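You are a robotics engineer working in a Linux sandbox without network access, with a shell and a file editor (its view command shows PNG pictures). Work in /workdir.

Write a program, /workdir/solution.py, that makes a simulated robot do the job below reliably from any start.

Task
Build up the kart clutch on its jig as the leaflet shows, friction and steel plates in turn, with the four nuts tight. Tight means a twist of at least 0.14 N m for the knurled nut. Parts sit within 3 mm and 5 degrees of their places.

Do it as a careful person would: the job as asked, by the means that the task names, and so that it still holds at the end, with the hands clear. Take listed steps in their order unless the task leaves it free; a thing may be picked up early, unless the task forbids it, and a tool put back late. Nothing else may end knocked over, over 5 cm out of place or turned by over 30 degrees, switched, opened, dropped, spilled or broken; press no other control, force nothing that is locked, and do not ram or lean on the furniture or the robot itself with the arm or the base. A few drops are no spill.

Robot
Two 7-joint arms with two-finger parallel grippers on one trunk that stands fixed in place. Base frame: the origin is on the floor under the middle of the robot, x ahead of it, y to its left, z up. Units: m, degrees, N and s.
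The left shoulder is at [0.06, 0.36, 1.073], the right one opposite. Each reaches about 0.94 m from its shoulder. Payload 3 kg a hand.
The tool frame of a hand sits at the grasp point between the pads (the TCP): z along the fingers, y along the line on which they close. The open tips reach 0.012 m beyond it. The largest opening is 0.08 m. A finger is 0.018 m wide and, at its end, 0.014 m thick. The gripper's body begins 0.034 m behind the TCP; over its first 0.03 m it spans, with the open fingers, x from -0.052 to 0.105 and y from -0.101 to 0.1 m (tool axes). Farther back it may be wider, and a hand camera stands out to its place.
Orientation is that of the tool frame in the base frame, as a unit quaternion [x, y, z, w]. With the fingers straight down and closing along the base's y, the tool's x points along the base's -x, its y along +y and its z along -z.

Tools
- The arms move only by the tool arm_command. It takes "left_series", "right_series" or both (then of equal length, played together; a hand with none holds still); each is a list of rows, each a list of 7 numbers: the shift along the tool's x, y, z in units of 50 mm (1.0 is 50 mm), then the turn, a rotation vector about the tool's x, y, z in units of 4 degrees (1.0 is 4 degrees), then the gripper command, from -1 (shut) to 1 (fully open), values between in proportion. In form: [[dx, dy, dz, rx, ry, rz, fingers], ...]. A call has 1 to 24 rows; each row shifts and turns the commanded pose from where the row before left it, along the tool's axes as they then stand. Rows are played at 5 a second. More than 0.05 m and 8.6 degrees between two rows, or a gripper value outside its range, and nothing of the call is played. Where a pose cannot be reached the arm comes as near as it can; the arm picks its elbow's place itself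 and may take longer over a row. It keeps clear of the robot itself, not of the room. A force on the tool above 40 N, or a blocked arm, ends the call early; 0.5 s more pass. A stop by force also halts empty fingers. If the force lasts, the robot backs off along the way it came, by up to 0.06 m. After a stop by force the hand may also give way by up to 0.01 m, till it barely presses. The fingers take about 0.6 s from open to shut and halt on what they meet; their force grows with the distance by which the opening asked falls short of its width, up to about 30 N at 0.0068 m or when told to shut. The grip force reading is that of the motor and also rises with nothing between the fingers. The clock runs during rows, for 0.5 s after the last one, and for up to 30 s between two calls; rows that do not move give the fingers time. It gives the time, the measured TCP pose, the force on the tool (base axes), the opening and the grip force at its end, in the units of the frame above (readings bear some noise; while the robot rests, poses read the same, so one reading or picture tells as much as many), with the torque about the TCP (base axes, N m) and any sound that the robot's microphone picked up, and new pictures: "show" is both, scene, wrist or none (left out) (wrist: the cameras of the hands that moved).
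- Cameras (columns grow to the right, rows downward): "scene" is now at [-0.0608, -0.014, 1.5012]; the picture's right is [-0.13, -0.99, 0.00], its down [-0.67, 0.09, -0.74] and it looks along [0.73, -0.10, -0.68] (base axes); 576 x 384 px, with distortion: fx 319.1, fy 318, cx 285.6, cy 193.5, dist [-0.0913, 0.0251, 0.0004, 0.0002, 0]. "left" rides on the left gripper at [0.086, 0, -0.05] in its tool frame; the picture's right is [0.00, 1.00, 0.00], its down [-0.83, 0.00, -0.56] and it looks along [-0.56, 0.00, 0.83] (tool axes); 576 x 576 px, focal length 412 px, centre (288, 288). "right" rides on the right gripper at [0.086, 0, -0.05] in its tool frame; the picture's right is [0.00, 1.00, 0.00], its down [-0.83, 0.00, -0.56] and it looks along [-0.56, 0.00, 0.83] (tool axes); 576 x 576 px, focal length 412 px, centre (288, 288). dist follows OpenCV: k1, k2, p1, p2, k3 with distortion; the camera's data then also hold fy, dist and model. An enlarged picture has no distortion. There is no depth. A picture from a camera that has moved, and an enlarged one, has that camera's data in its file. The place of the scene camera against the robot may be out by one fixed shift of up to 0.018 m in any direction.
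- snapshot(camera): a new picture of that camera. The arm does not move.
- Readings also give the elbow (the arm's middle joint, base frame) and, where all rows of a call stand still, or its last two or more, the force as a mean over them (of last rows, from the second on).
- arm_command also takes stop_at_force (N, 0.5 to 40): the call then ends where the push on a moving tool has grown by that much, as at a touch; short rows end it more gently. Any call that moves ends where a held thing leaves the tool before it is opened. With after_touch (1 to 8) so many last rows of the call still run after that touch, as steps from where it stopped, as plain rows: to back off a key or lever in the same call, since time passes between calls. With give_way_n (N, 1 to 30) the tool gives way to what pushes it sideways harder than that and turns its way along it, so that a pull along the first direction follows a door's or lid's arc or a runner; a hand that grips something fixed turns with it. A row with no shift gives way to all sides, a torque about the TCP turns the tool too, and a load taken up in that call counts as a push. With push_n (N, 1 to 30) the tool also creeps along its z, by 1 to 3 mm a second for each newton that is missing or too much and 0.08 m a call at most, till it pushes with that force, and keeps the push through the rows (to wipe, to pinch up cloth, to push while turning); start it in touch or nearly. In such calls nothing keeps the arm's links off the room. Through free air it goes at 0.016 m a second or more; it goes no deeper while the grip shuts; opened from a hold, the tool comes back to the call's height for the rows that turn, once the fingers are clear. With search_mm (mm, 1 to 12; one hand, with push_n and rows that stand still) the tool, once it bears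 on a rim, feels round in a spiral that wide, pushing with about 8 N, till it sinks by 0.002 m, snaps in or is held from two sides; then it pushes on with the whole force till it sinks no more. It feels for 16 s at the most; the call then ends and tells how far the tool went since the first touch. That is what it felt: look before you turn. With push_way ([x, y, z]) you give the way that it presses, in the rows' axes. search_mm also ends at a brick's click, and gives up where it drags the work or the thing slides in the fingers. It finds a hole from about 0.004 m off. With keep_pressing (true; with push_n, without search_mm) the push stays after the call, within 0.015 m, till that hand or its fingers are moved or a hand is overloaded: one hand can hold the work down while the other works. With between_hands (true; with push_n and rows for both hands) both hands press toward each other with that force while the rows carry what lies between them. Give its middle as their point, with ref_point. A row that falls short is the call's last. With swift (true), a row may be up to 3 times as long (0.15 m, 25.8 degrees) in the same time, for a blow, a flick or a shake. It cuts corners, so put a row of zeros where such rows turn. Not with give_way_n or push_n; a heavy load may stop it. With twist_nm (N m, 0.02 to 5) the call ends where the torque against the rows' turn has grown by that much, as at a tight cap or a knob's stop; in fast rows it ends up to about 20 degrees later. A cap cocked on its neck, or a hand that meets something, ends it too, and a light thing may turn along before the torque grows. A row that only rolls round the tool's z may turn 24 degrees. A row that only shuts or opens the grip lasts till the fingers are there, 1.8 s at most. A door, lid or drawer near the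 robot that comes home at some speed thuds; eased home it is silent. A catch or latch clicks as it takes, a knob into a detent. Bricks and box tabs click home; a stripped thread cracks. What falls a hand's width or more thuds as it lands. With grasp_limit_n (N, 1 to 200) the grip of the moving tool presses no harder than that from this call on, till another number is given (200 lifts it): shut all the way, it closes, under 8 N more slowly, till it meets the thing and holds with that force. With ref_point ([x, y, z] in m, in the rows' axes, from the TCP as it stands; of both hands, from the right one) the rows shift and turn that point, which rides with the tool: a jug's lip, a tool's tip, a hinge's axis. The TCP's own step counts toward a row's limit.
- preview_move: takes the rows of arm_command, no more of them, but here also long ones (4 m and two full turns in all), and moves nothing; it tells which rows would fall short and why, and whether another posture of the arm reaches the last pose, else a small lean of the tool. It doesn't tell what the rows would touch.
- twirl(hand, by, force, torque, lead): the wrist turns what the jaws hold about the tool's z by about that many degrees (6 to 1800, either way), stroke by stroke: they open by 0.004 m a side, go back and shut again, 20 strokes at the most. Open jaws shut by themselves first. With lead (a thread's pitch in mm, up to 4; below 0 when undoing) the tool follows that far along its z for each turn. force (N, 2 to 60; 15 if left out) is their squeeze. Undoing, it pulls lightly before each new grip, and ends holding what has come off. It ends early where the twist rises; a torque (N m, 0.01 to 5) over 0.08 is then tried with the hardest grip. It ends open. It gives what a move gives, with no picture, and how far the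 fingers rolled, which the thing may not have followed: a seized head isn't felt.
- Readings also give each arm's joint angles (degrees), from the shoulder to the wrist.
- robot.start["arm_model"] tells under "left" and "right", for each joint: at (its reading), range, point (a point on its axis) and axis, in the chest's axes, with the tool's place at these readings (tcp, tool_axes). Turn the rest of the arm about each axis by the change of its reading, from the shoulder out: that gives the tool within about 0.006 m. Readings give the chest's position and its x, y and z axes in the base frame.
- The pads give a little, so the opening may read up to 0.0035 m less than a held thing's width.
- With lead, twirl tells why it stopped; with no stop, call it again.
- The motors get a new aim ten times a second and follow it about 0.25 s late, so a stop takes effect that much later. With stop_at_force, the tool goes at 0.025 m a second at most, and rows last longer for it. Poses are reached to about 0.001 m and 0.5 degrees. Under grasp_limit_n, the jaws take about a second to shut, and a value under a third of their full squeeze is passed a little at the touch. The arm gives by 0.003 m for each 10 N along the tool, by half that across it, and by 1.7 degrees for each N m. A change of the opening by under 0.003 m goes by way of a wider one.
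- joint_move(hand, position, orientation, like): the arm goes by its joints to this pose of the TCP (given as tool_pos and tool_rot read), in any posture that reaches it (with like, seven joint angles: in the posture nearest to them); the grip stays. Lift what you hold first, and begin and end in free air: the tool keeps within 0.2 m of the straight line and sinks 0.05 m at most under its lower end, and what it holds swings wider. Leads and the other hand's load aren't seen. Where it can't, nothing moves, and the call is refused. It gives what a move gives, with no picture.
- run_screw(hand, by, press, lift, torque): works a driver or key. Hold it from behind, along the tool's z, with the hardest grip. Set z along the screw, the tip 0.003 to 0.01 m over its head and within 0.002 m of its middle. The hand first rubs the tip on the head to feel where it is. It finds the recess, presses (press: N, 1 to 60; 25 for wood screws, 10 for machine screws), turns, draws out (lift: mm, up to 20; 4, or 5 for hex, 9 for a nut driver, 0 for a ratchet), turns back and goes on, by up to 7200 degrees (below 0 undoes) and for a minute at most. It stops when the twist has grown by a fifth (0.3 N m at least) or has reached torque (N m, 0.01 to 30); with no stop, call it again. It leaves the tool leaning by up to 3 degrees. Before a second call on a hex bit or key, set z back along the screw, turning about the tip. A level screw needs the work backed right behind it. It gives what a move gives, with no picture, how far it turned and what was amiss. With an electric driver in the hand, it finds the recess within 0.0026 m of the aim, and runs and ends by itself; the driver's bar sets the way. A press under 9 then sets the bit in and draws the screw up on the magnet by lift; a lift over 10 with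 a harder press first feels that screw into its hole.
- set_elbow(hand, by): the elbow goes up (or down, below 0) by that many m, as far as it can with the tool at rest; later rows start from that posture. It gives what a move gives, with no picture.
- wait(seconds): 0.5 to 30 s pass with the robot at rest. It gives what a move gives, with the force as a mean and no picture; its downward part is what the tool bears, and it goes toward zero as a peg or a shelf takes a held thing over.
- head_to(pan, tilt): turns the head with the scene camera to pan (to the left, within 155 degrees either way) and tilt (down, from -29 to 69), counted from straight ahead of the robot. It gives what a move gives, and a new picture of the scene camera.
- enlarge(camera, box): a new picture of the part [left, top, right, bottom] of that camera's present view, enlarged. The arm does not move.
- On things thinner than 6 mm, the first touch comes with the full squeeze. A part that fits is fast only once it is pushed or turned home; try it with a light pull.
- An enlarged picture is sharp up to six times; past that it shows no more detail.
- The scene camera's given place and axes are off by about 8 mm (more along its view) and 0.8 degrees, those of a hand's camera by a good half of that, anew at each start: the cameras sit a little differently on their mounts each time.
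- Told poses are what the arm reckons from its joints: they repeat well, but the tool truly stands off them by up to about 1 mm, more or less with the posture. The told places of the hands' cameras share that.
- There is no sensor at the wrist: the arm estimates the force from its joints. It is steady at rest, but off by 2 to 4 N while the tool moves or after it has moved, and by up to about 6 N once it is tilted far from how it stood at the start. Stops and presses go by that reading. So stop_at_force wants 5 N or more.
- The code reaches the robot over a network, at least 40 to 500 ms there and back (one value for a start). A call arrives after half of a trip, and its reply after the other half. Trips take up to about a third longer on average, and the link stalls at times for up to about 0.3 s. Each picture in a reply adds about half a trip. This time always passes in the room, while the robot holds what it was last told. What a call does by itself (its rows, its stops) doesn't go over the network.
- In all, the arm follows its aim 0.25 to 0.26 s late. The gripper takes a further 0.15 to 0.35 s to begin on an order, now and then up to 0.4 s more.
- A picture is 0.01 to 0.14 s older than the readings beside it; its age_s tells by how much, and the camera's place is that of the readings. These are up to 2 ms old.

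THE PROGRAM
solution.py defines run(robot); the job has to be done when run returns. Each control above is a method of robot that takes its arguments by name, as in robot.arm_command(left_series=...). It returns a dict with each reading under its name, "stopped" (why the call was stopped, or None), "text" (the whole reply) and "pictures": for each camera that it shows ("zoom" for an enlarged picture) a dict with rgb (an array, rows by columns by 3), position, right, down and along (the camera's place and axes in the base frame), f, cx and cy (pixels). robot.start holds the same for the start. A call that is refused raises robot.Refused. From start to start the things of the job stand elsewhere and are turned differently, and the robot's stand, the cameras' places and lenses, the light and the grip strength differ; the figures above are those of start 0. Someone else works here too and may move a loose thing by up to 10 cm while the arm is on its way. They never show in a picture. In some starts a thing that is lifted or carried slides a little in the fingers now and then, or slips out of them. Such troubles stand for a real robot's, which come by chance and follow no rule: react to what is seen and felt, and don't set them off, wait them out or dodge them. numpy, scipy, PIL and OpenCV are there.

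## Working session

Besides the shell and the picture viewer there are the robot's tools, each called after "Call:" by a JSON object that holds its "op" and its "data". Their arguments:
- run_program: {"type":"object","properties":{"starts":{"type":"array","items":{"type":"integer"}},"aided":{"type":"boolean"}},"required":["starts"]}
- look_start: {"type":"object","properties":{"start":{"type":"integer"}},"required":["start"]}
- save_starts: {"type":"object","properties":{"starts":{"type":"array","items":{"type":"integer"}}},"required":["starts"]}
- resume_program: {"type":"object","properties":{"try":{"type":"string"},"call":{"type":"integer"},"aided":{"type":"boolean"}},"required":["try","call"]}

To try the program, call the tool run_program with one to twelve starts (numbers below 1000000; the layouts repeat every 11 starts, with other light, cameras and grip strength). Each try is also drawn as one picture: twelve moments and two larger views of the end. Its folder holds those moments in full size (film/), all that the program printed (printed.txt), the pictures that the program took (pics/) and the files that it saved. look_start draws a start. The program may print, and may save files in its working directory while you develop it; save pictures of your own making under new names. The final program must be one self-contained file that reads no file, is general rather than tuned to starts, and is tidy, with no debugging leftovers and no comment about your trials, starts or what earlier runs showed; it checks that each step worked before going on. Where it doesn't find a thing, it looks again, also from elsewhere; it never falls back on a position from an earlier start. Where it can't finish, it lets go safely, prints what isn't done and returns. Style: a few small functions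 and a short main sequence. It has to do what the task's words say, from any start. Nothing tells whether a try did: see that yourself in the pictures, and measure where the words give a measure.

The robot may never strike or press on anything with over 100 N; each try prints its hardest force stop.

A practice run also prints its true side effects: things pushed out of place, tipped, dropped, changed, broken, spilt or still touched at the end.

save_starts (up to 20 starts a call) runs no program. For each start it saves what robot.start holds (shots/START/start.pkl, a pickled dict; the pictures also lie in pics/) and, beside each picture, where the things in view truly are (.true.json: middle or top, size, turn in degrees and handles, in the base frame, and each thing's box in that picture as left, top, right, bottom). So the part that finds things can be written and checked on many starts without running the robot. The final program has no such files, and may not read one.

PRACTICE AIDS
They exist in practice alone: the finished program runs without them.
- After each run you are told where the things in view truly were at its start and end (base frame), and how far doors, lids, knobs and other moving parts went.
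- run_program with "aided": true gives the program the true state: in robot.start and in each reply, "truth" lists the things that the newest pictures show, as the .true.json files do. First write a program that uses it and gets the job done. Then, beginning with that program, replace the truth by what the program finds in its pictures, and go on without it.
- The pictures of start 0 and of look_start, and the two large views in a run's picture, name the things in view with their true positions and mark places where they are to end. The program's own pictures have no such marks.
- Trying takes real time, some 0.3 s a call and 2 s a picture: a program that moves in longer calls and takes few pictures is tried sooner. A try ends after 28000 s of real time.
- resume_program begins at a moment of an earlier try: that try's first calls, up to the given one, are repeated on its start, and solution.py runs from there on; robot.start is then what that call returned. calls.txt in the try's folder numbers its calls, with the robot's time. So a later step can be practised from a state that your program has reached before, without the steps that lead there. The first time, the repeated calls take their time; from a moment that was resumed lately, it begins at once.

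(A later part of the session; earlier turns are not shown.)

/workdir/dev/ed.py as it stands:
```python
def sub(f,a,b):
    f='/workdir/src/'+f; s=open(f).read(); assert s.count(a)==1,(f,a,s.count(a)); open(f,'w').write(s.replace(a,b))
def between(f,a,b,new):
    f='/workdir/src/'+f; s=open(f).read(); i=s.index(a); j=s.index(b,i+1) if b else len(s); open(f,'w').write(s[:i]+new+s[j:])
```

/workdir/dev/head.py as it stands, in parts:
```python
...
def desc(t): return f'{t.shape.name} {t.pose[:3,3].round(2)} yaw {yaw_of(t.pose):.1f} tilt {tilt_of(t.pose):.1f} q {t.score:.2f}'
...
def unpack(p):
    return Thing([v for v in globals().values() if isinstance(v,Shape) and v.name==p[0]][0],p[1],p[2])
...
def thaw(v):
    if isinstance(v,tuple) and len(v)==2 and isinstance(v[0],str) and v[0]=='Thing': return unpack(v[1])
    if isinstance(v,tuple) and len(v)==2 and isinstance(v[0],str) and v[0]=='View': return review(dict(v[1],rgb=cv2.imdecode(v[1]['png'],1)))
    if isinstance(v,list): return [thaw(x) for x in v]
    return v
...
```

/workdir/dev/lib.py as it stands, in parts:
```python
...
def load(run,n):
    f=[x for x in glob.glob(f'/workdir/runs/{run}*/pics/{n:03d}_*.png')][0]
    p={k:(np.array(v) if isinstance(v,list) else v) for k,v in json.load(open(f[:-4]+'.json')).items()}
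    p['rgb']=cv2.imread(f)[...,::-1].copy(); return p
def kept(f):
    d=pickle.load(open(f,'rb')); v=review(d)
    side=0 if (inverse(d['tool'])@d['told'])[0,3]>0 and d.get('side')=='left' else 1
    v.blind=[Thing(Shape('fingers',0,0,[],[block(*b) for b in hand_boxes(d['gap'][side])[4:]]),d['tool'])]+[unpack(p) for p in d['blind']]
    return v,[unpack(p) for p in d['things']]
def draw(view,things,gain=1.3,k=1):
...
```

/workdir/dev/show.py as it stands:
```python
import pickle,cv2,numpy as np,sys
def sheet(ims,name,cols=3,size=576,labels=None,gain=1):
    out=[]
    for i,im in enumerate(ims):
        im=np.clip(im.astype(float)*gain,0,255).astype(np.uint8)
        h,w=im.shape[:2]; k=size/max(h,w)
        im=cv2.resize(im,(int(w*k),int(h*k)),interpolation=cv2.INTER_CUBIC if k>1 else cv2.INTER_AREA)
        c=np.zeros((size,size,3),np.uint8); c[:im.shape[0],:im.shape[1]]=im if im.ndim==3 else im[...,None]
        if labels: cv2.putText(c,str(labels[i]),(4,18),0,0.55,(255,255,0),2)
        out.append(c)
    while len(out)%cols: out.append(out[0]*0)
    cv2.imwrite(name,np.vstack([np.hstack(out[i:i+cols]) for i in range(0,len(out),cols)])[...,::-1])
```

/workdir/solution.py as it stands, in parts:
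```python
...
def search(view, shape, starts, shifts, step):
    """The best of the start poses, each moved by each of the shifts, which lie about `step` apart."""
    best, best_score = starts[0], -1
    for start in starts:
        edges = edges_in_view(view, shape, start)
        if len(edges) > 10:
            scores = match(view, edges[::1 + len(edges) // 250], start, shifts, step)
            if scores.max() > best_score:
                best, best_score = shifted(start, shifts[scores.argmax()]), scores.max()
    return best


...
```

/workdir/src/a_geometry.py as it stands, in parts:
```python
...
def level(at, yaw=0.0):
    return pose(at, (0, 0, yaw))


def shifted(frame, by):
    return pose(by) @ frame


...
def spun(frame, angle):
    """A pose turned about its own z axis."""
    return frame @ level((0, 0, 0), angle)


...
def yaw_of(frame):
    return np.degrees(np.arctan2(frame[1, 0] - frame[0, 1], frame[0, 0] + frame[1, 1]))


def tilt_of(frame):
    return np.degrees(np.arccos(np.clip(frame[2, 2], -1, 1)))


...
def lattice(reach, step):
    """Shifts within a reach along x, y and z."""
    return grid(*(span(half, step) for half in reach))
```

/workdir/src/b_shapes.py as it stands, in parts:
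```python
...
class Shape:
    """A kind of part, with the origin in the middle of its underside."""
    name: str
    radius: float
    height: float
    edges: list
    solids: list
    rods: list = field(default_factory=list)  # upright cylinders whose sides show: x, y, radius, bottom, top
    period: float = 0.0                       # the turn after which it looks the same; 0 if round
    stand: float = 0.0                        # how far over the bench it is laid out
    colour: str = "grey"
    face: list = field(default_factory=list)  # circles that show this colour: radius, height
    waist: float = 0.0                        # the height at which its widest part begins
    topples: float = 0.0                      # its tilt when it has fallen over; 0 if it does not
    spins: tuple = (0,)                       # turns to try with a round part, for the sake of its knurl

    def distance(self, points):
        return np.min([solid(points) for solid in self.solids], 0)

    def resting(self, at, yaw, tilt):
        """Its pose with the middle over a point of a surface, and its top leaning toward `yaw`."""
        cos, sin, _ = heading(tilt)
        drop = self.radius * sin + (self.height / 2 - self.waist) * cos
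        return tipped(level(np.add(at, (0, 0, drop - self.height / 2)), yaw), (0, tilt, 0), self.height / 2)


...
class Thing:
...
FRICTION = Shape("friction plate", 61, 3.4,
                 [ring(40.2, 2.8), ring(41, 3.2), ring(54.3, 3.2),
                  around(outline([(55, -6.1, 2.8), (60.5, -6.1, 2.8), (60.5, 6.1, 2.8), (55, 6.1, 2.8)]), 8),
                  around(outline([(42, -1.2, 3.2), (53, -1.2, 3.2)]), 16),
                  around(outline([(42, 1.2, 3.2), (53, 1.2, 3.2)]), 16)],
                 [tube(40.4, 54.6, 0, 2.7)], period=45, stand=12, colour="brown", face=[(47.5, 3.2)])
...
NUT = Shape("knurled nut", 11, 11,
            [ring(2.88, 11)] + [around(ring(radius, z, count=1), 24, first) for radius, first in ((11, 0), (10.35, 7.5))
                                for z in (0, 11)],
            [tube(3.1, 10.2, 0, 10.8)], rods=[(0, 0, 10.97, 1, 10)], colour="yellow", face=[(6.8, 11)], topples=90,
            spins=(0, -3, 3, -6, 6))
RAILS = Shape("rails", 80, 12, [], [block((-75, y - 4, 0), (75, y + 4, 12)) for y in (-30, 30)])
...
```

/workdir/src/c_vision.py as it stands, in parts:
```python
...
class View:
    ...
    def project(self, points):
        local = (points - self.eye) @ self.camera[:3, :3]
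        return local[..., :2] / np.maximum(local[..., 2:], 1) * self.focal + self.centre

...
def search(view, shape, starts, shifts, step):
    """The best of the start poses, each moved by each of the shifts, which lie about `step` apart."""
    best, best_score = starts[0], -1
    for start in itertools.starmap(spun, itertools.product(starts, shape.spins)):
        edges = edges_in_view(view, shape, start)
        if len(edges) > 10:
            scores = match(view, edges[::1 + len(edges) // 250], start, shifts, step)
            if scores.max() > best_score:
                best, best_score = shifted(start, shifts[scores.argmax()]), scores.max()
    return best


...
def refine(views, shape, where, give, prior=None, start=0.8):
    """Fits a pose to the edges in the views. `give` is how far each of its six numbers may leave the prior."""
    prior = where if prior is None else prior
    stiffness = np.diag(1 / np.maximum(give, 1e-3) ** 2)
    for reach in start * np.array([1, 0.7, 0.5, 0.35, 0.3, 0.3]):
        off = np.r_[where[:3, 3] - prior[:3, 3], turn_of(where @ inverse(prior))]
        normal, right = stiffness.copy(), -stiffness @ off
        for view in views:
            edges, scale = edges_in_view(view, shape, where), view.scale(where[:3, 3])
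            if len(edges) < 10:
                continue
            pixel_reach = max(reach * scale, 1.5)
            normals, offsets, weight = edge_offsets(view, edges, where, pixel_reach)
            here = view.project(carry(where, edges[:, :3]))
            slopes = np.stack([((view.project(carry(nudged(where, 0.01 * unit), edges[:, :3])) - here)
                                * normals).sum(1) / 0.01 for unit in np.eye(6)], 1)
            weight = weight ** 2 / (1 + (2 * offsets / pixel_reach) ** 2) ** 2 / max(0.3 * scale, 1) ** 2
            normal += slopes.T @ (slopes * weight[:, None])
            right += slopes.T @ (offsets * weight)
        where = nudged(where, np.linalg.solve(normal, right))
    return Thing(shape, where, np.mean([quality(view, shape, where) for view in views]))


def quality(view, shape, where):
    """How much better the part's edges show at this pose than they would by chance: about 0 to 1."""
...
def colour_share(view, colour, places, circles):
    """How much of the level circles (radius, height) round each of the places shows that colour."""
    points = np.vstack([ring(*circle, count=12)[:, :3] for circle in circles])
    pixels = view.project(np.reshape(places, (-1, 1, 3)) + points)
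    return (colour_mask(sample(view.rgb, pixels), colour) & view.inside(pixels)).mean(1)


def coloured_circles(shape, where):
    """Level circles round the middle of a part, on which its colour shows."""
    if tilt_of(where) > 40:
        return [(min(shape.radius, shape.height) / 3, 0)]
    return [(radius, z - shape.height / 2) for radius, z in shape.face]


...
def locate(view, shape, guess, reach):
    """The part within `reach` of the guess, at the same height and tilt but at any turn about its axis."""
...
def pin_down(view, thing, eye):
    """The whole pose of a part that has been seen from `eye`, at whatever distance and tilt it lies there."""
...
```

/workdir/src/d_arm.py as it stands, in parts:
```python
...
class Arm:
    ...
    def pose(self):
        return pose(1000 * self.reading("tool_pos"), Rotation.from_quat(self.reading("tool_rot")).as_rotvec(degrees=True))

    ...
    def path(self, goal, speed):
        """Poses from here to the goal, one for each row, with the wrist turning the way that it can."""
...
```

View /workdir/tmp/a.png

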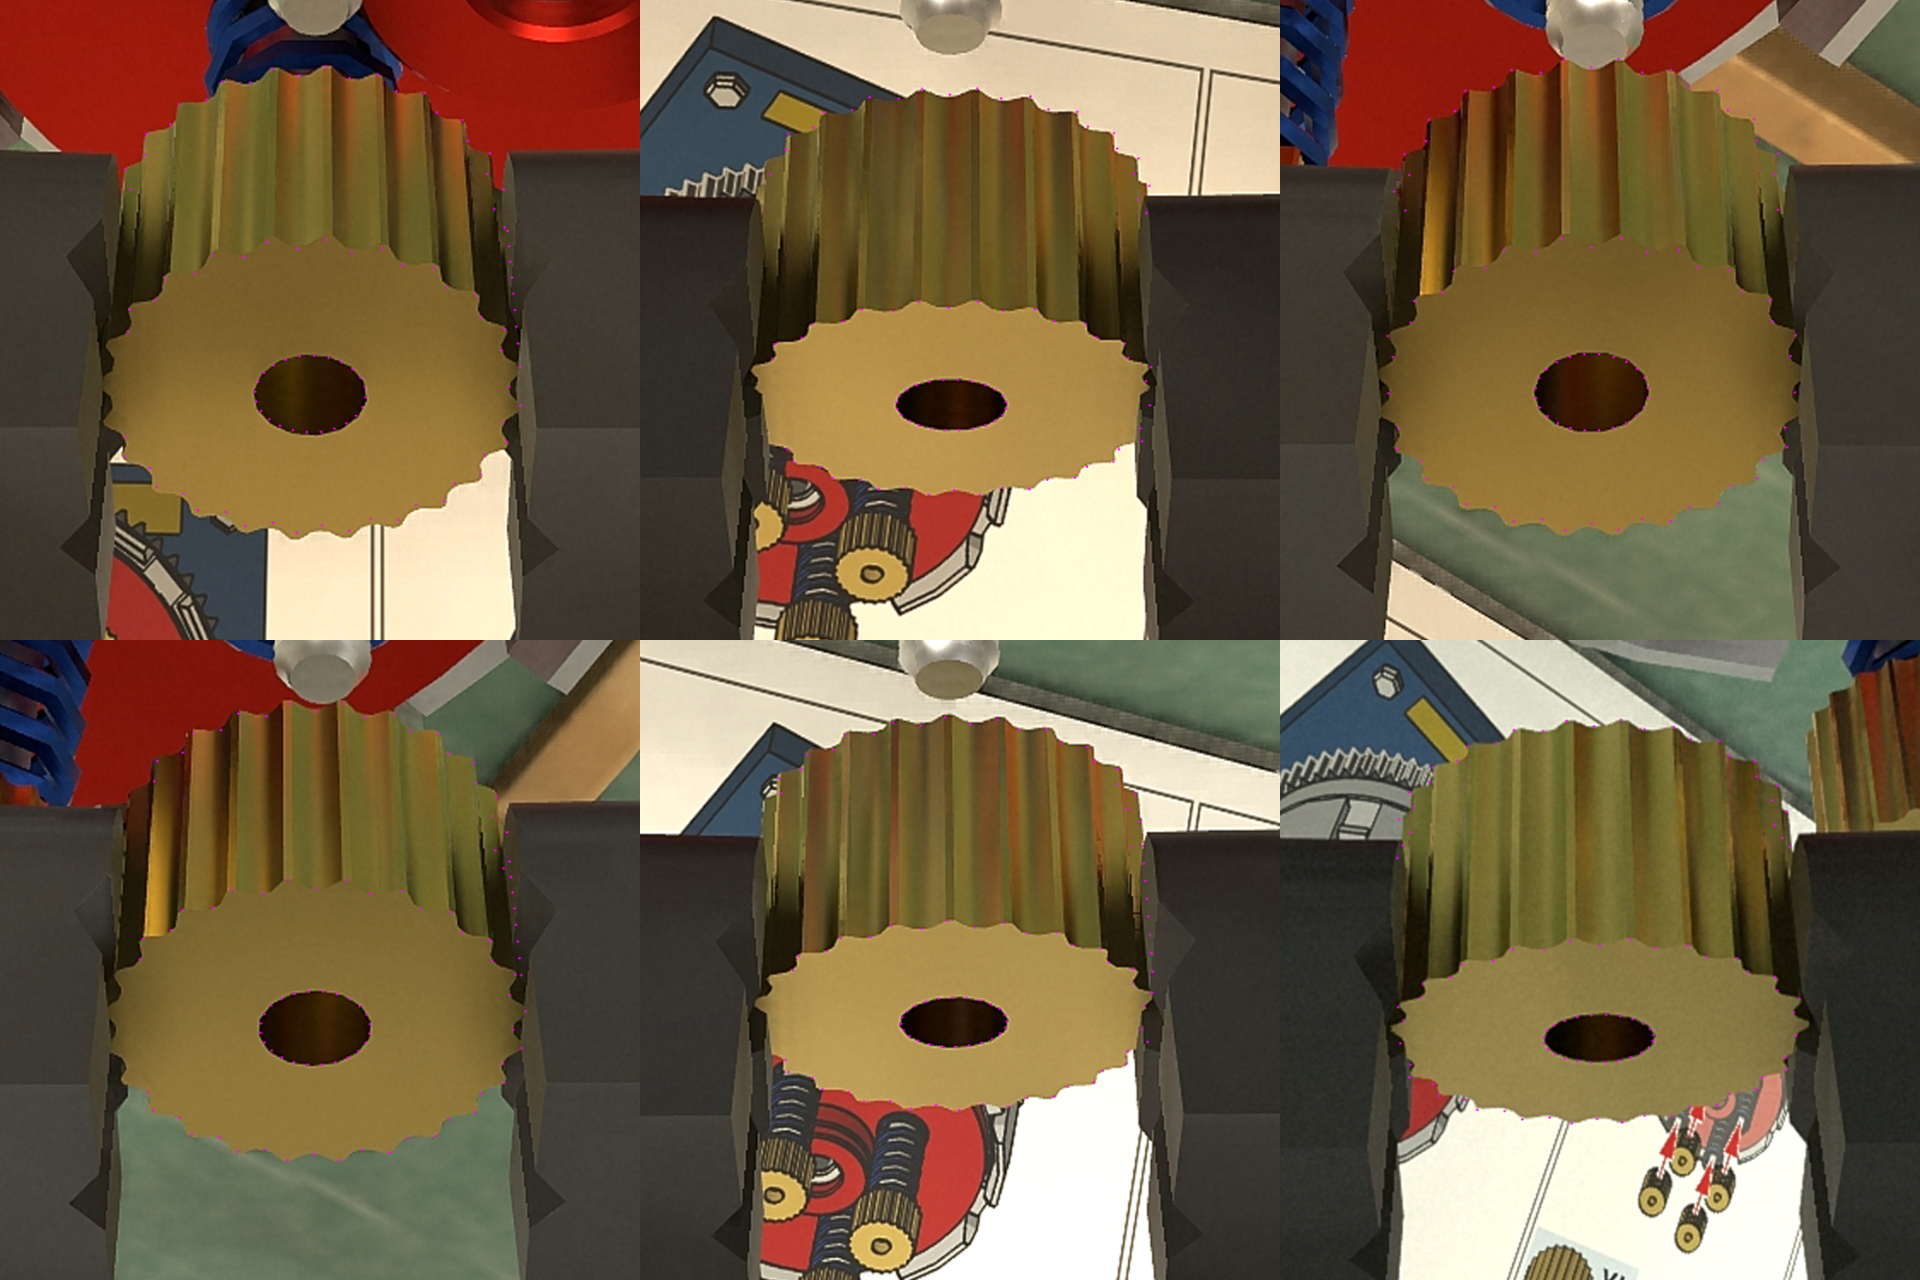

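```bash
cd /workdir && python3 - <<'EOF'
import sys; sys.path.insert(0,'dev')
from ed import *
sub('b_shapes.py','spins=(0, -3, 3, -6, 6))','spins=(0, -2, 2, -5, 5, 7.5))')
sub('b_shapes.py','spins: tuple = (0,)                       #','spins: tuple = ()                         #')
sub('c_vision.py','for start in itertools.starmap(spun, itertools.product(starts, shape.spins)):','for start in starts:')
sub('c_vision.py','''0.3, 0.3]):
''','''0.3, 0.3]):
        spin = max(shape.spins, key=lambda angle: quality(views[0], shape, spun(where, angle)), default=0)
        where, prior = spun(where, spin), spun(prior, spin)
''')
EOF
cat > tmp/t.py <<'EOF'
exec(open('/workdir/dev/lib.py').read())
for run,z in (('023_start18',740.4),('023_start20',740.0),('023_start17',740.9),('023_start19',740.3))[int(sys.argv[1])::2]:
  print(run)
  for f in sorted(glob.glob(f'runs/{run}/k*.pkl')):
    d=pickle.load(open(f,'rb'))
    if d['things'][0][0]!='knurled nut' or d['things'][0][2]<0.42: continue
    v,t=kept(f); t=t[0]; t0=time.time()
    if 'guess' in d:
        r=pin_down(v,unpack(d['guess']),d['eye']); print('  ex',desc(r),f'{time.time()-t0:.1f}s')
    elif t.pose[2,3]<750:
        r=locate(v,NUT,level((*t.pose[:2,3],z),0),6); print('  hover',desc(r), 'bias',t.pose[:3,3]-r.pose[:3,3]); bias=t.pose[:3,3]-r.pose[:3,3]; first=True
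    elif t.pose[2,3]>842 and first:
        out=[]; first=False
        for dz in (0,-0.5,-1,-1.5):
            ray=(v.eye-t.middle); ray/=ray[2]; prior=shifted(level(t.pose[:3,3],yaw_of(t.pose)),dz*ray)
            found=search(v,NUT,[prior],lattice((0.6,0.6,8),0.3),0.3); r=refine([v],NUT,found,(0.9,0.9,2.5,2,2,0),prior,0.6)
            out.append(f'{r.pose[:3,3]-t.pose[:3,3]} t{tilt_of(r.pose):.1f} q{r.score:.2f}')
        print('  hand',f[-13:-8],*out)
    elif t.pose[2,3]<842:
        r=refine([v],NUT,level(t.pose[:3,3],0),(0.5,0.5,2,1.5,1.5,0)); print('  seat',desc(r),'old',t.pose[2,3].round(1),round(t.score,2))
EOF
python3 tmp/t.py 0 > tmp/s1.txt & python3 tmp/t.py 1; wait; cat tmp/s1.txt
```

```text
023_start20
  ex knurled nut [ 597.12 -241.56  740.51] yaw -2.0 tilt 0.0 q 0.79 0.9s
  ex knurled nut [611.97 -89.27 740.53] yaw -0.0 tilt 0.0 q 0.77 0.9s
  ex knurled nut [ 668.09 -228.61  740.44] yaw -0.0 tilt 0.0 q 0.79 0.9s
  ex knurled nut [709.24 -87.57 740.57] yaw 6.8 tilt 0.0 q 0.80 0.9s
  hover knurled nut [ 668.3  -228.37  740.  ] yaw -0.0 tilt 0.0 q 0.82 bias [-3.46 -1.02  3.12]
  hand k0394 [ 0.25 -0.02 -0.15] t1.0 q0.75 [ 1.11  0.22 -0.55] t0.9 q0.81 [ 2.62  0.64 -1.21] t0.5 q0.83 [ 3.19  0.82 -1.46] t0.3 q0.84
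  ex knurled nut [ 667.86 -227.99  740.4 ] yaw 2.0 tilt 0.0 q 0.80 1.9s
  hover knurled nut [612.4  -89.03 740.  ] yaw -0.0 tilt 0.0 q 0.83 bias [-1.74 -1.04  1.72]
  hand k0450 [ 0.7   0.01 -0.35] t0.6 q0.86 [ 1.32  0.21 -0.63] t0.4 q0.86 [ 1.64  0.32 -0.78] t0.2 q0.86 [ 2.3   0.5  -1.07] t0.1 q0.86
  seat knurled nut [ 855.3  -151.35  834.89] yaw 2.0 tilt 0.6 q 0.69 old 834.8 0.63
  hover knurled nut [ 668.61 -228.32  740.  ] yaw 2.0 tilt 0.0 q 0.81 bias [-2.17 -0.65  2.24]
  hand k0519 [ 0.16 -0.06 -0.02] t1.2 q0.77 [ 0.98 -0.06 -0.52] t1.8 q0.78 [ 1.41 -0.07 -0.79] t2.3 q0.78 [ 1.68 -0.07 -0.96] t2.6 q0.78
  seat knurled nut [ 815.01 -189.02  833.88] yaw -2.0 tilt 0.3 q 0.76 old 833.3 0.74
  hover knurled nut [ 597.75 -241.41  740.  ] yaw -2.0 tilt 0.0 q 0.83 bias [-2.32 -0.08  1.84]
  hand k0585 [ 0.23  0.2  -0.12] t1.5 q0.78 [ 0.74  0.66 -0.42] t1.9 q0.78 [ 1.1   1.   -0.65] t2.2 q0.76 [ 1.61  1.51 -0.98] t2.4 q0.76
  seat knurled nut [ 853.87 -190.78  834.27] yaw 7.0 tilt 0.3 q 0.74 old 834.4 0.73
  hover knurled nut [709.39 -87.76 740.  ] yaw 7.5 tilt 0.0 q 0.80 bias [-1.35  0.74  1.78]
  hand k0645 [ 0.4   0.19 -0.36] t0.4 q0.72 [ 0.62  0.39 -0.56] t0.2 q0.73 [ 0.82  0.58 -0.74] t0.0 q0.73 [ 1.35  1.05 -1.2 ] t0.4 q0.73
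  seat knurled nut [ 816.74 -150.13  834.17] yaw 5.0 tilt 0.2 q 0.77 old 834.0 0.75
023_start19
  ex knurled nut [600.73 -96.25 740.11] yaw -0.0 tilt 0.0 q 0.71 0.9s
  ex knurled nut [ 617.2  -143.69  740.31] yaw -0.0 tilt 0.0 q 0.71 0.9s
  ex knurled nut [ 595.07 -237.65  740.19] yaw -4.0 tilt 0.0 q 0.74 1.0s
  ex knurled nut [ 633.48 -185.68  740.26] yaw -6.8 tilt 0.0 q 0.71 1.0s
  hover knurled nut [ 594.71 -237.78  740.3 ] yaw -5.0 tilt 0.0 q 0.73 bias [-0.87 -0.26  0.72]
  hand k0387 [ 0.33  0.21 -0.13] t0.1 q0.78 [ 0.96  0.56 -0.39] t0.2 q0.78 [ 1.72  1.01 -0.69] t0.5 q0.78 [ 2.98  1.77 -1.19] t0.8 q0.74
  seat knurled nut [ 854.3  -151.22  834.87] yaw -2.0 tilt 0.5 q 0.65 old 835.0 0.64
  hover knurled nut [600.68 -96.38 740.3 ] yaw 0.0 tilt 0.0 q 0.71 bias [-0.57 -0.35  0.72]
  hand k0465 [ 0.25  0.15 -0.22] t0.3 q0.69 [ 0.51  0.28 -0.39] t0.1 q0.70 [ 0.87  0.46 -0.62] t0.2 q0.70 [ 1.58  0.85 -1.05] t0.6 q0.69
  seat knurled nut [ 814.26 -188.65  833.73] yaw -3.0 tilt 0.2 q 0.66 old 833.6 0.65
  hover knurled nut [ 633.6  -185.43  740.3 ] yaw 7.5 tilt 0.0 q 0.73 bias [-1.24  0.29  1.03]
  hand k0508 [ 0.1   0.35 -0.17] t0.3 q0.75 [ 0.84  0.97 -0.55] t0.2 q0.76 [ 1.19  1.29 -0.74] t0.3 q0.75 [ 2.12  2.14 -1.22] t0.5 q0.72
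  seat knurled nut [ 853.05 -190.56  834.01] yaw 5.0 tilt 0.8 q 0.66 old 834.1 0.66
  hover knurled nut [ 617.17 -143.5   740.3 ] yaw 0.0 tilt 0.0 q 0.73 bias [-0.99 -0.44  0.72]
  hand k0572 [ 0.08  0.23 -0.02] t1.4 q0.68 [ 0.56  0.61 -0.35] t1.8 q0.69 [ 0.85  0.9  -0.59] t1.9 q0.70 [ 1.32  1.42 -0.99] t2.0 q0.68
  seat knurled nut [ 816.03 -149.73  834.3 ] yaw 2.0 tilt 0.1 q 0.70 old 834.0 0.64
023_start18
  ex knurled nut [ 603.88 -132.74  740.68] yaw -5.9 tilt 0.0 q 0.81 0.9s
  ex knurled nut [ 612.45 -204.77  740.64] yaw -5.9 tilt 0.0 q 0.78 0.9s
  ex knurled nut [ 626.37 -294.    740.92] yaw 6.0 tilt 0.0 q 0.81 0.9s
  ex knurled nut [631.47 -78.88 741.09] yaw 4.1 tilt 0.0 q 0.79 0.9s
  hover knurled nut [ 612.44 -204.72  740.4 ] yaw 7.5 tilt 0.0 q 0.83 bias [-2.04 -0.52  1.82]
  hand k0412 [ 0.46  0.05 -0.21] t0.5 q0.88 [ 1.37  0.31 -0.62] t0.2 q0.88 [ 1.82  0.44 -0.83] t0.0 q0.87 [ 2.42  0.62 -1.09] t0.2 q0.87
  seat knurled nut [ 854.18 -151.83  835.54] yaw -0.0 tilt 0.6 q 0.70 old 835.9 0.7
  hover knurled nut [ 604.11 -133.01  740.4 ] yaw -5.0 tilt 0.0 q 0.81 bias [-1.58 -0.38  1.39]
  hand k0486 [ 0.25  0.02 -0.09] t1.2 q0.76 [ 0.9   0.01 -0.49] t1.9 q0.78 [ 1.27 -0.01 -0.71] t2.3 q0.78 [ 1.55 -0.02 -0.88] t2.6 q0.79
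  ex knurled nut [ 604.14 -132.83  740.79] yaw 7.6 tilt 0.0 q 0.81 2.0s
  hover knurled nut [ 604.61 -133.05  740.4 ] yaw 7.5 tilt 0.0 q 0.82 bias [-1.92 -0.79  1.98]
  hand k0546 [ 0.1  -0.08  0.05] t1.3 q0.78 [ 0.93 -0.1  -0.47] t1.8 q0.80 [ 1.35 -0.08 -0.74] t2.2 q0.81 [ 1.61 -0.07 -0.91] t2.5 q0.81
  ex knurled nut [ 633.27 -142.07  740.6 ] yaw 4.2 tilt 0.0 q 0.80 1.9s
  hover knurled nut [631.46 -78.73 740.4 ] yaw 5.5 tilt 0.0 q 0.81 bias [-1.3  -0.33  1.18]
  hand k0603 [ 0.36  0.01 -0.16] t1.3 q0.80 [ 0.68 -0.01 -0.36] t1.5 q0.80 [ 0.92 -0.02 -0.53] t1.7 q0.80 [ 1.28 -0.04 -0.77] t1.9 q0.80
  seat knurled nut [ 814.25 -190.06  833.55] yaw -2.0 tilt 0.8 q 0.75 old 833.0 0.7
  hover knurled nut [ 626.9  -294.09  740.4 ] yaw 5.5 tilt 0.0 q 0.82 bias [-0.93  0.15  0.48]
  hand k0646 [ 0.24  0.05 -0.01] t2.4 q0.81 [ 0.61  0.39 -0.24] t2.8 q0.82 [ 0.95  0.77 -0.48] t2.8 q0.79 [ 1.71  1.79 -1.13] t2.4 q0.76
  seat knurled nut [ 853.15 -191.25  834.36] yaw -7.0 tilt 0.3 q 0.72 old 834.2 0.66
  hover knurled nut [ 633.46 -142.51  740.4 ] yaw 5.5 tilt 0.0 q 0.81 bias [-0.98 -0.02  0.68]
  hand k0702 [ 0.29  0.1  -0.05] t1.6 q0.74 [ 0.47  0.28 -0.22] t1.8 q0.74 [ 0.63  0.44 -0.37] t2.0 q0.74 [ 1.02  1.03 -0.91] t1.7 q0.73
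  seat knurled nut [ 815.89 -151.02  834.14] yaw -2.0 tilt 0.4 q 0.77 old 833.7 0.72
023_start17
  ex knurled nut [ 632.62 -263.05  741.08] yaw -4.0 tilt 0.0 q 0.60 0.9s
  ex knurled nut [ 608.04 -132.48  740.94] yaw -2.0 tilt 0.0 q 0.62 0.9s
  ex knurled nut [ 628.31 -196.08  740.71] yaw 7.4 tilt 0.0 q 0.61 1.0s
  ex knurled nut [626.18 -71.63 740.88] yaw 0.0 tilt 0.0 q 0.61 1.0s
  hover knurled nut [625.8  -71.85 740.9 ] yaw 0.0 tilt 0.0 q 0.63 bias [-1.25 -0.76  1.25]
  hand k0400 [ 0.15  0.13 -0.08] t0.5 q0.75 [ 1.38  0.06 -0.61] t0.3 q0.76 [ 1.97  0.01 -0.87] t0.4 q0.76 [ 2.57 -0.01 -1.14] t0.6 q0.76
  seat knurled nut [ 855.8  -151.07  835.82] yaw 4.0 tilt 0.4 q 0.57 old 835.8 0.53
  hover knurled nut [ 632.73 -262.9   740.9 ] yaw -2.0 tilt 0.0 q 0.61 bias [-0.59 -0.17  0.7 ]
  hand k0467 [ 0.04  0.02 -0.02] t0.5 q0.67 [ 0.4   0.01 -0.24] t0.4 q0.67 [ 1.05  0.01 -0.65] t0.4 q0.66 [ 1.84  0.01 -1.16] t0.5 q0.63
  seat knurled nut [ 815.75 -189.36  834.23] yaw -7.0 tilt 0.7 q 0.67 old 834.0 0.63
  hover knurled nut [ 628.02 -195.86  740.9 ] yaw 7.5 tilt 0.0 q 0.65 bias [-1.03 -0.48  0.67]
  hand k0507 [-0.    0.03  0.03] t1.3 q0.61 [ 0.5   0.48 -0.26] t1.8 q0.62 [ 0.99  1.   -0.59] t2.0 q0.63 [ 1.82  1.89 -1.21] t1.5 q0.52
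  seat knurled nut [ 854.63 -190.86  834.81] yaw 5.0 tilt 0.6 q 0.61 old 834.8 0.61
  hover knurled nut [ 608.04 -132.06  740.9 ] yaw -2.0 tilt 0.0 q 0.64 bias [-1.34 -0.33  1.16]
  hand k0565 [0.   0.   0.07] t1.2 q0.55 [ 0.31  0.31 -0.22] t1.5 q0.56 [ 0.63  0.62 -0.51] t1.7 q0.55 [ 1.18  1.13 -1.07] t1.5 q0.54
  seat knurled nut [ 817.76 -150.19  834.63] yaw -5.0 tilt 0.8 q 0.69 old 834.3 0.61
```

```bash
cd /workdir && ls runs/023_start15/s*.pkl && cat > tmp/t.py <<'EOF'
exec(open('/workdir/dev/lib.py').read())
ims=[]
for f in sorted(glob.glob('runs/023_start15/s*.pkl'))[::2]:
    d=pickle.load(open(f,'rb')); views=[thaw(v) for v in d['views']]
    print(f,[(p[0][:8],p[1][:3,3].round(),round(p[2],2)) for p in d['seen'] if p[0].startswith('fric')])
    for v in views:
        t=Thing(FRICTION,level((881,205,752.2),-1))
        px=v.project(t.middle)
        r=locate(v,FRICTION,t.pose,6)
        print(px,desc(r),colour_share(v,'brown',r.middle,coloured_circles(FRICTION,r.pose)),colour_share(v,'bench',r.pose[:3,3],[(83,0)]))
        ims.append(draw(v,[r]))
sheet(ims,'tmp/a.png',3,576,['']*len(ims))
EOF
python3 tmp/t.py
```

```text
runs/023_start15/s0242_10.pkl
runs/023_start15/s0242_52.pkl
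runs/023_start15/s0248_50.pkl
runs/023_start15/s0264_4.pkl
runs/023_start15/s0242_10.pkl [('friction', array([888.,  35., 740.]), np.float64(0.27)), ('friction', array([893., 208., 740.]), np.float64(0.52)), ('friction', array([886.,  27., 740.]), np.float64(0.25)), ('friction', array([870.,  29., 755.]), np.float64(0.25)), ('friction', array([878., 205., 755.]), np.float64(0.53)), ('friction', array([867.,  58., 755.]), np.float64(0.25)), ('friction', array([849.,  13., 778.]), np.float64(0.27)), ('friction', array([843., 199., 778.]), np.float64(0.27)), ('friction', array([847.,  61., 778.]), np.float64(0.26)), ('friction', array([812., 194., 802.]), np.float64(0.25))]
[936.08 389.63] friction plate [870.96 194.96 752.2 ] yaw -1.0 tilt 0.0 q 0.00 [0.] [0.]
[650.39 393.01] friction plate [870.96 194.96 752.2 ] yaw -1.0 tilt 0.0 q 0.00 [0.] [0.08]
[365.7  395.22] friction plate [881.25 205.53 752.2 ] yaw -0.7 tilt 0.0 q 0.50 [1.] [0.92]
runs/023_start15/s0248_50.pkl [('friction', array([881., 205., 752.]), np.float64(0.52))]
[262.66 474.95] friction plate [881.47 205.14 752.2 ] yaw -0.8 tilt 0.0 q 0.47 [1.] [0.92]
[1120.5   -94.37] friction plate [870.96 194.96 752.2 ] yaw -1.0 tilt 0.0 q 0.00 [0.] [0.]
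[652.62 608.09] friction plate [870.96 194.96 752.2 ] yaw -1.0 tilt 0.0 q 0.00 [0.] [0.]
```

View /workdir/tmp/a.png

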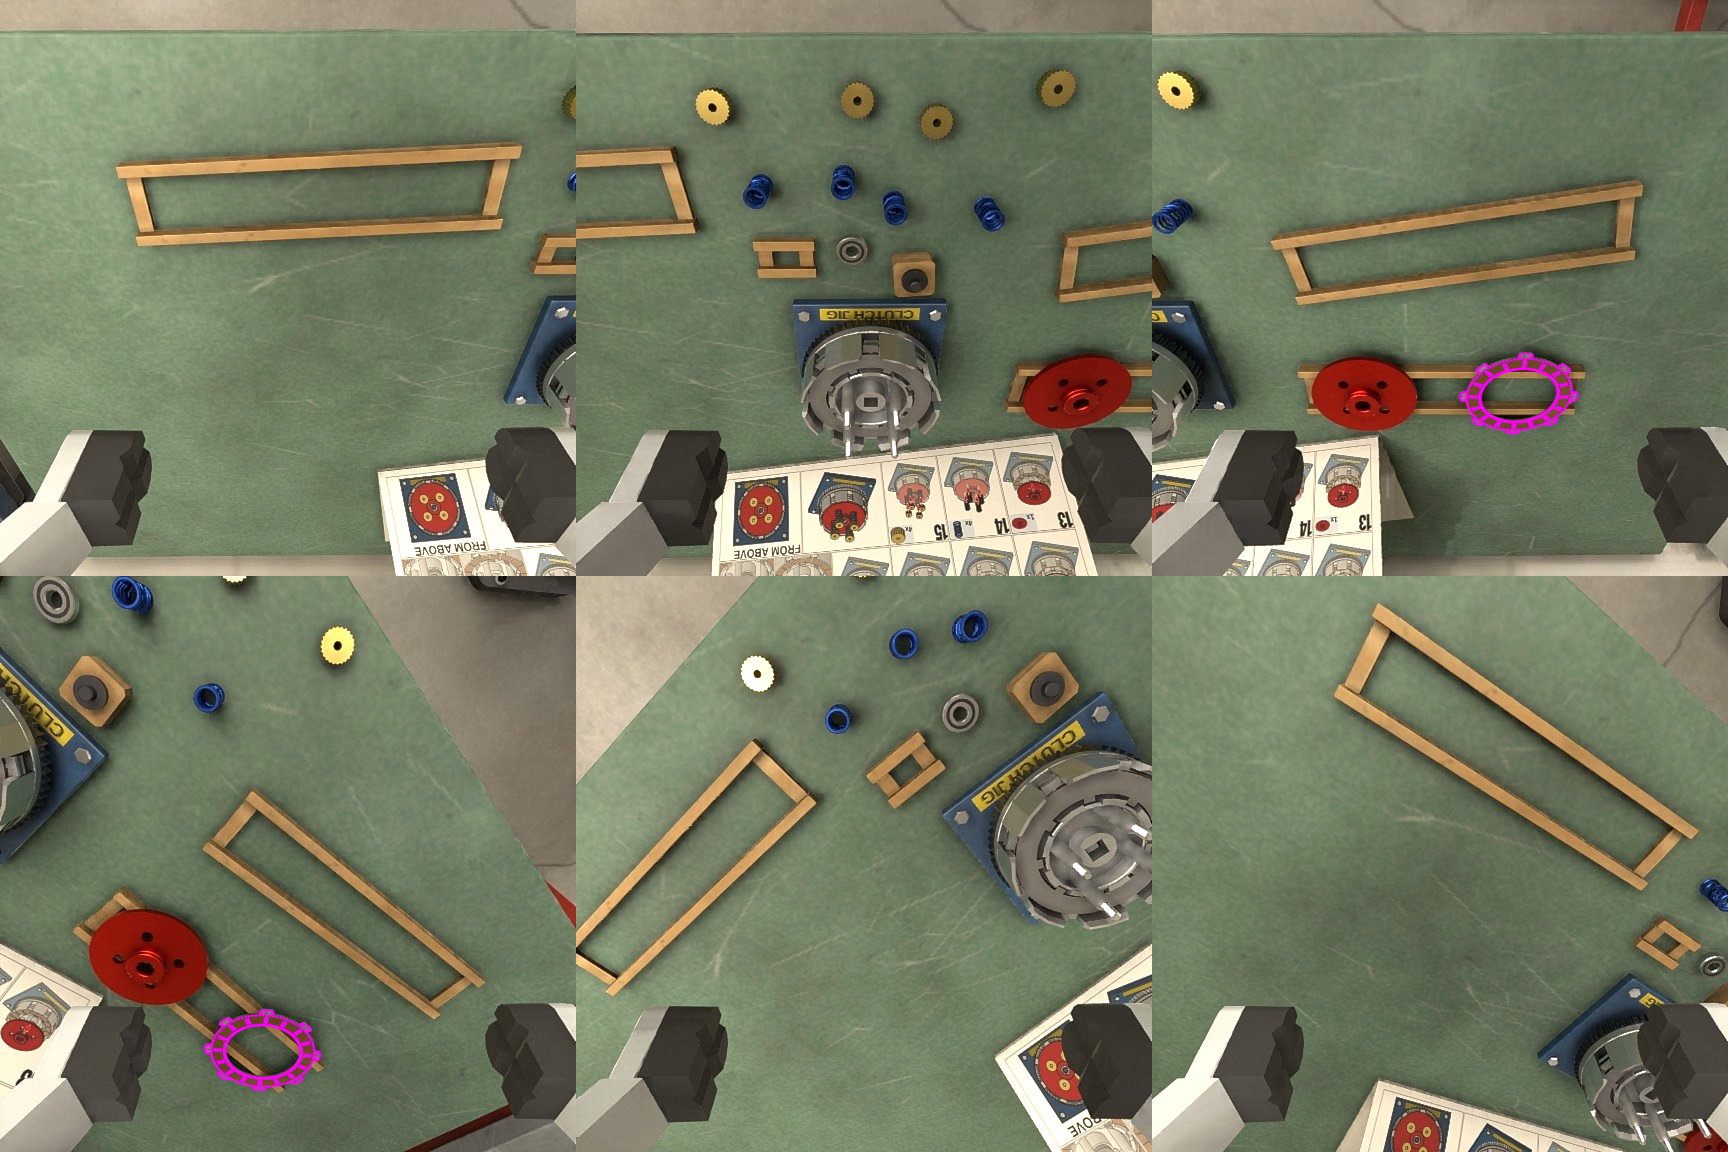

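```bash
cd /workdir && grep -h -E 'PICK.*left' runs/019*/printed.txt runs/020*/printed.txt runs/023*/log.txt runs/01[0-8]*/printed.txt | sed -E 's/^\[[^]]*\] //' | awk '{ $1=""; print }' | grep -v 'lean 0 ' | sort | uniq -c | head -50; grep -h -o -E '(left|right) hand out of reach.{0,100}' runs/0*/printed.txt runs/0*/log.txt | sort | uniq -c | sort -rn | head; python3 - <<'EOF'
import pickle
s=pickle.load(open('/workdir/shots/0/start.pkl','rb')); m=s['arm_model']['left']
for k,v in m.items(): print(k,v)
EOF
grep TEXT runs/023_start11/log.txt | cut -c1-140
```

```text
      1  friction plate left lean 14 merit 21.43 yaws 2 12
      1  friction plate left lean 7 merit 17.57 yaws -1 -6 tilt 0.0
      1  friction plate left lean 7 merit 18.87 yaws 10 -4
      1  friction plate left lean 7 merit 18.92 yaws 12 -4 tilt 0.0
      1  friction plate left lean 7 merit 19.07 yaws 6 -6 tilt 0.0
      1  friction plate left lean 7 merit 19.43 yaws 3 10
      1  friction plate left lean 7 merit 19.92 yaws 7 -6
      1  friction plate left lean 7 merit 20.01 yaws 7 -8
      1  friction plate left lean 7 merit 22.42 yaws 6 -6
      1  friction plate left lean 7 merit 22.8 yaws 12 0
      1  knurled nut left lean 7 merit 20.17 yaws 15 -30
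      1  pressure plate left lean -35 merit 12.92 yaws 162 56 tilt 0.0
      1  pressure plate left lean -35 merit 12.94 yaws 162 56 tilt 0.0
      1  pressure plate left lean -35 merit 12.96 yaws 162 56 tilt 0.0
      2  pressure plate left lean -35 merit 12.97 yaws 162 56 tilt 0.0
      2  pressure plate left lean -35 merit 12.98 yaws 162 56 tilt 0.0
      1  pressure plate left lean -35 merit 12.99 yaws 162 56 tilt 0.0
      1  pressure plate left lean -35 merit 14.04 yaws 162 60 tilt 0.0
      1  pressure plate left lean 21 merit 19.95 yaws -32 -28 tilt 0.0
      1  pressure plate left lean 21 merit 20.01 yaws -32 -28
      1  pressure plate left lean 21 merit 20.41 yaws -18 -22
      1  pressure plate left lean 21 merit 20.41 yaws -21 -22
      1  pressure plate left lean 21 merit 20.41 yaws -22 -22
      1  pressure plate left lean 28 merit 15.75 yaws -17 -30
      1  pressure plate left lean 28 merit 16.54 yaws -22 -38
      1  pressure plate left lean 28 merit 16.59 yaws -22 -36
      1  pressure plate left lean 28 merit 18.21 yaws -27 -20
      1  pressure plate left lean 28 merit 18.36 yaws -31 -36 tilt 0.0
      7 left hand out of reach, approached as far as the arm can: row 3 (row 3: joint 1, 2 at its end (1 is at the sho
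      3 right hand out of reach, approached as far as the arm can: row 4 (row 4: the arm is stretched; short by 0.008 m
      1 right hand out of reach, approached as far as the arm can: row 4 (row 4: the arm is stretched; short by 0.007 m
      1 right hand out of reach, approached as far as the arm can: row 4 (row 4: the arm is stretched; short by 0.006 m
      1 right hand out of reach, approached as far as the arm can: row 4 (row 4: the arm is stretched; short by 0.005 m
      1 right hand out of reach, approached as far as the arm can: row 10 (row 10: the arm is stretched; short by 0.01 m and 0.0 de
      1 right hand out of reach, approached as far as the arm can: row 1 (row 1: the arm is stretched; short by 0.028 m and 0.0 deg
      1 right hand out of reach, approached as far as the arm can: row 1 (row 1: the arm is stretched; short by 0.013 m and 0.0 deg
      1 left hand out of reach, approached as far as the arm can: row 3 (row 3: joint 1 at its end (1 is at the should
at [10.78, 13.05, 5.16, 98.34, -1.25, 68.71, 16.2]
range [[-164.0, 164.0], [-99.0, 99.0], [-164.0, 164.0], [6.0, 174.0], [-164.0, 164.0], [-33.0, 179.0], [-209.0, 119.0]]
point [[0.06, 0.36, 0.0], [0.06, 0.36, 0.0], [0.1301, 0.3467, 0.3078], [0.2073, 0.3244, 0.2893], [0.58, 0.2175, 0.2265], [0.58, 0.2175, 0.2265], [0.6644, 0.1929, 0.1194]]
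axis [[0.0, 0.0, -1.0], [0.1871, 0.9823, 0.0], [-0.2217, 0.0422, -0.9742], [0.2724, 0.962, -0.0203], [-0.8942, 0.2609, 0.3637], [0.2801, 0.96, 0.0], [0.0006, -0.0002, 1.0]]
slides [False, False, False, False, False, False, False]
tcp [0.6644, 0.1929, 0.0194]
tool_axes [[-1.0, 0.0011, 0.0006], [0.0011, 1.0, 0.0002], [-0.0006, 0.0002, -1.0]]
[308 626s w775] TEXT arm_command les: [163.7, -98.0, -88.2, 66.7, -117.7, 60.9, -133.3] | left_elbow: [0.384, 0.3689, 1.032] | left hand out
[331 682s w835] TEXT arm_command gles: [163.9, -98.1, -88.3, 66.8, -117.6, 61.0, -133.8] | left_elbow: [0.384, 0.368, 1.031] | left hand out
[353 734s w895] TEXT arm_command gles: [163.7, -96.3, -90.7, 66.4, -115.3, 59.5, -132.5] | left_elbow: [0.385, 0.369, 1.038] | left hand out
[376 789s w965] TEXT arm_command les: [163.7, -96.5, -90.3, 66.8, -115.5, 59.8, -132.5] | left_elbow: [0.3841, 0.369, 1.037] | left hand out
[399 846s w1037] TEXT arm_command es: [163.7, -98.7, -87.0, 66.6, -118.3, 61.1, -134.1] | left_elbow: [0.3842, 0.3691, 1.029] | left hand ou
[422 902s w1116] TEXT arm_command es: [163.7, -98.5, -87.5, 66.7, -118.3, 61.0, -133.5] | left_elbow: [0.3839, 0.369, 1.0299] | left hand ou
[443 956s w1188] TEXT arm_command es: [163.7, -98.6, -87.9, 66.6, -118.0, 61.1, -133.6] | left_elbow: [0.3841, 0.368, 1.0291] | left hand ou
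[465 1011s w1262] TEXT arm_command gles: [163.7, -97.1, -89.6, 66.7, -116.4, 60.3, -132.7] | left_elbow: [0.384, 0.369, 1.035] | left hand o
```

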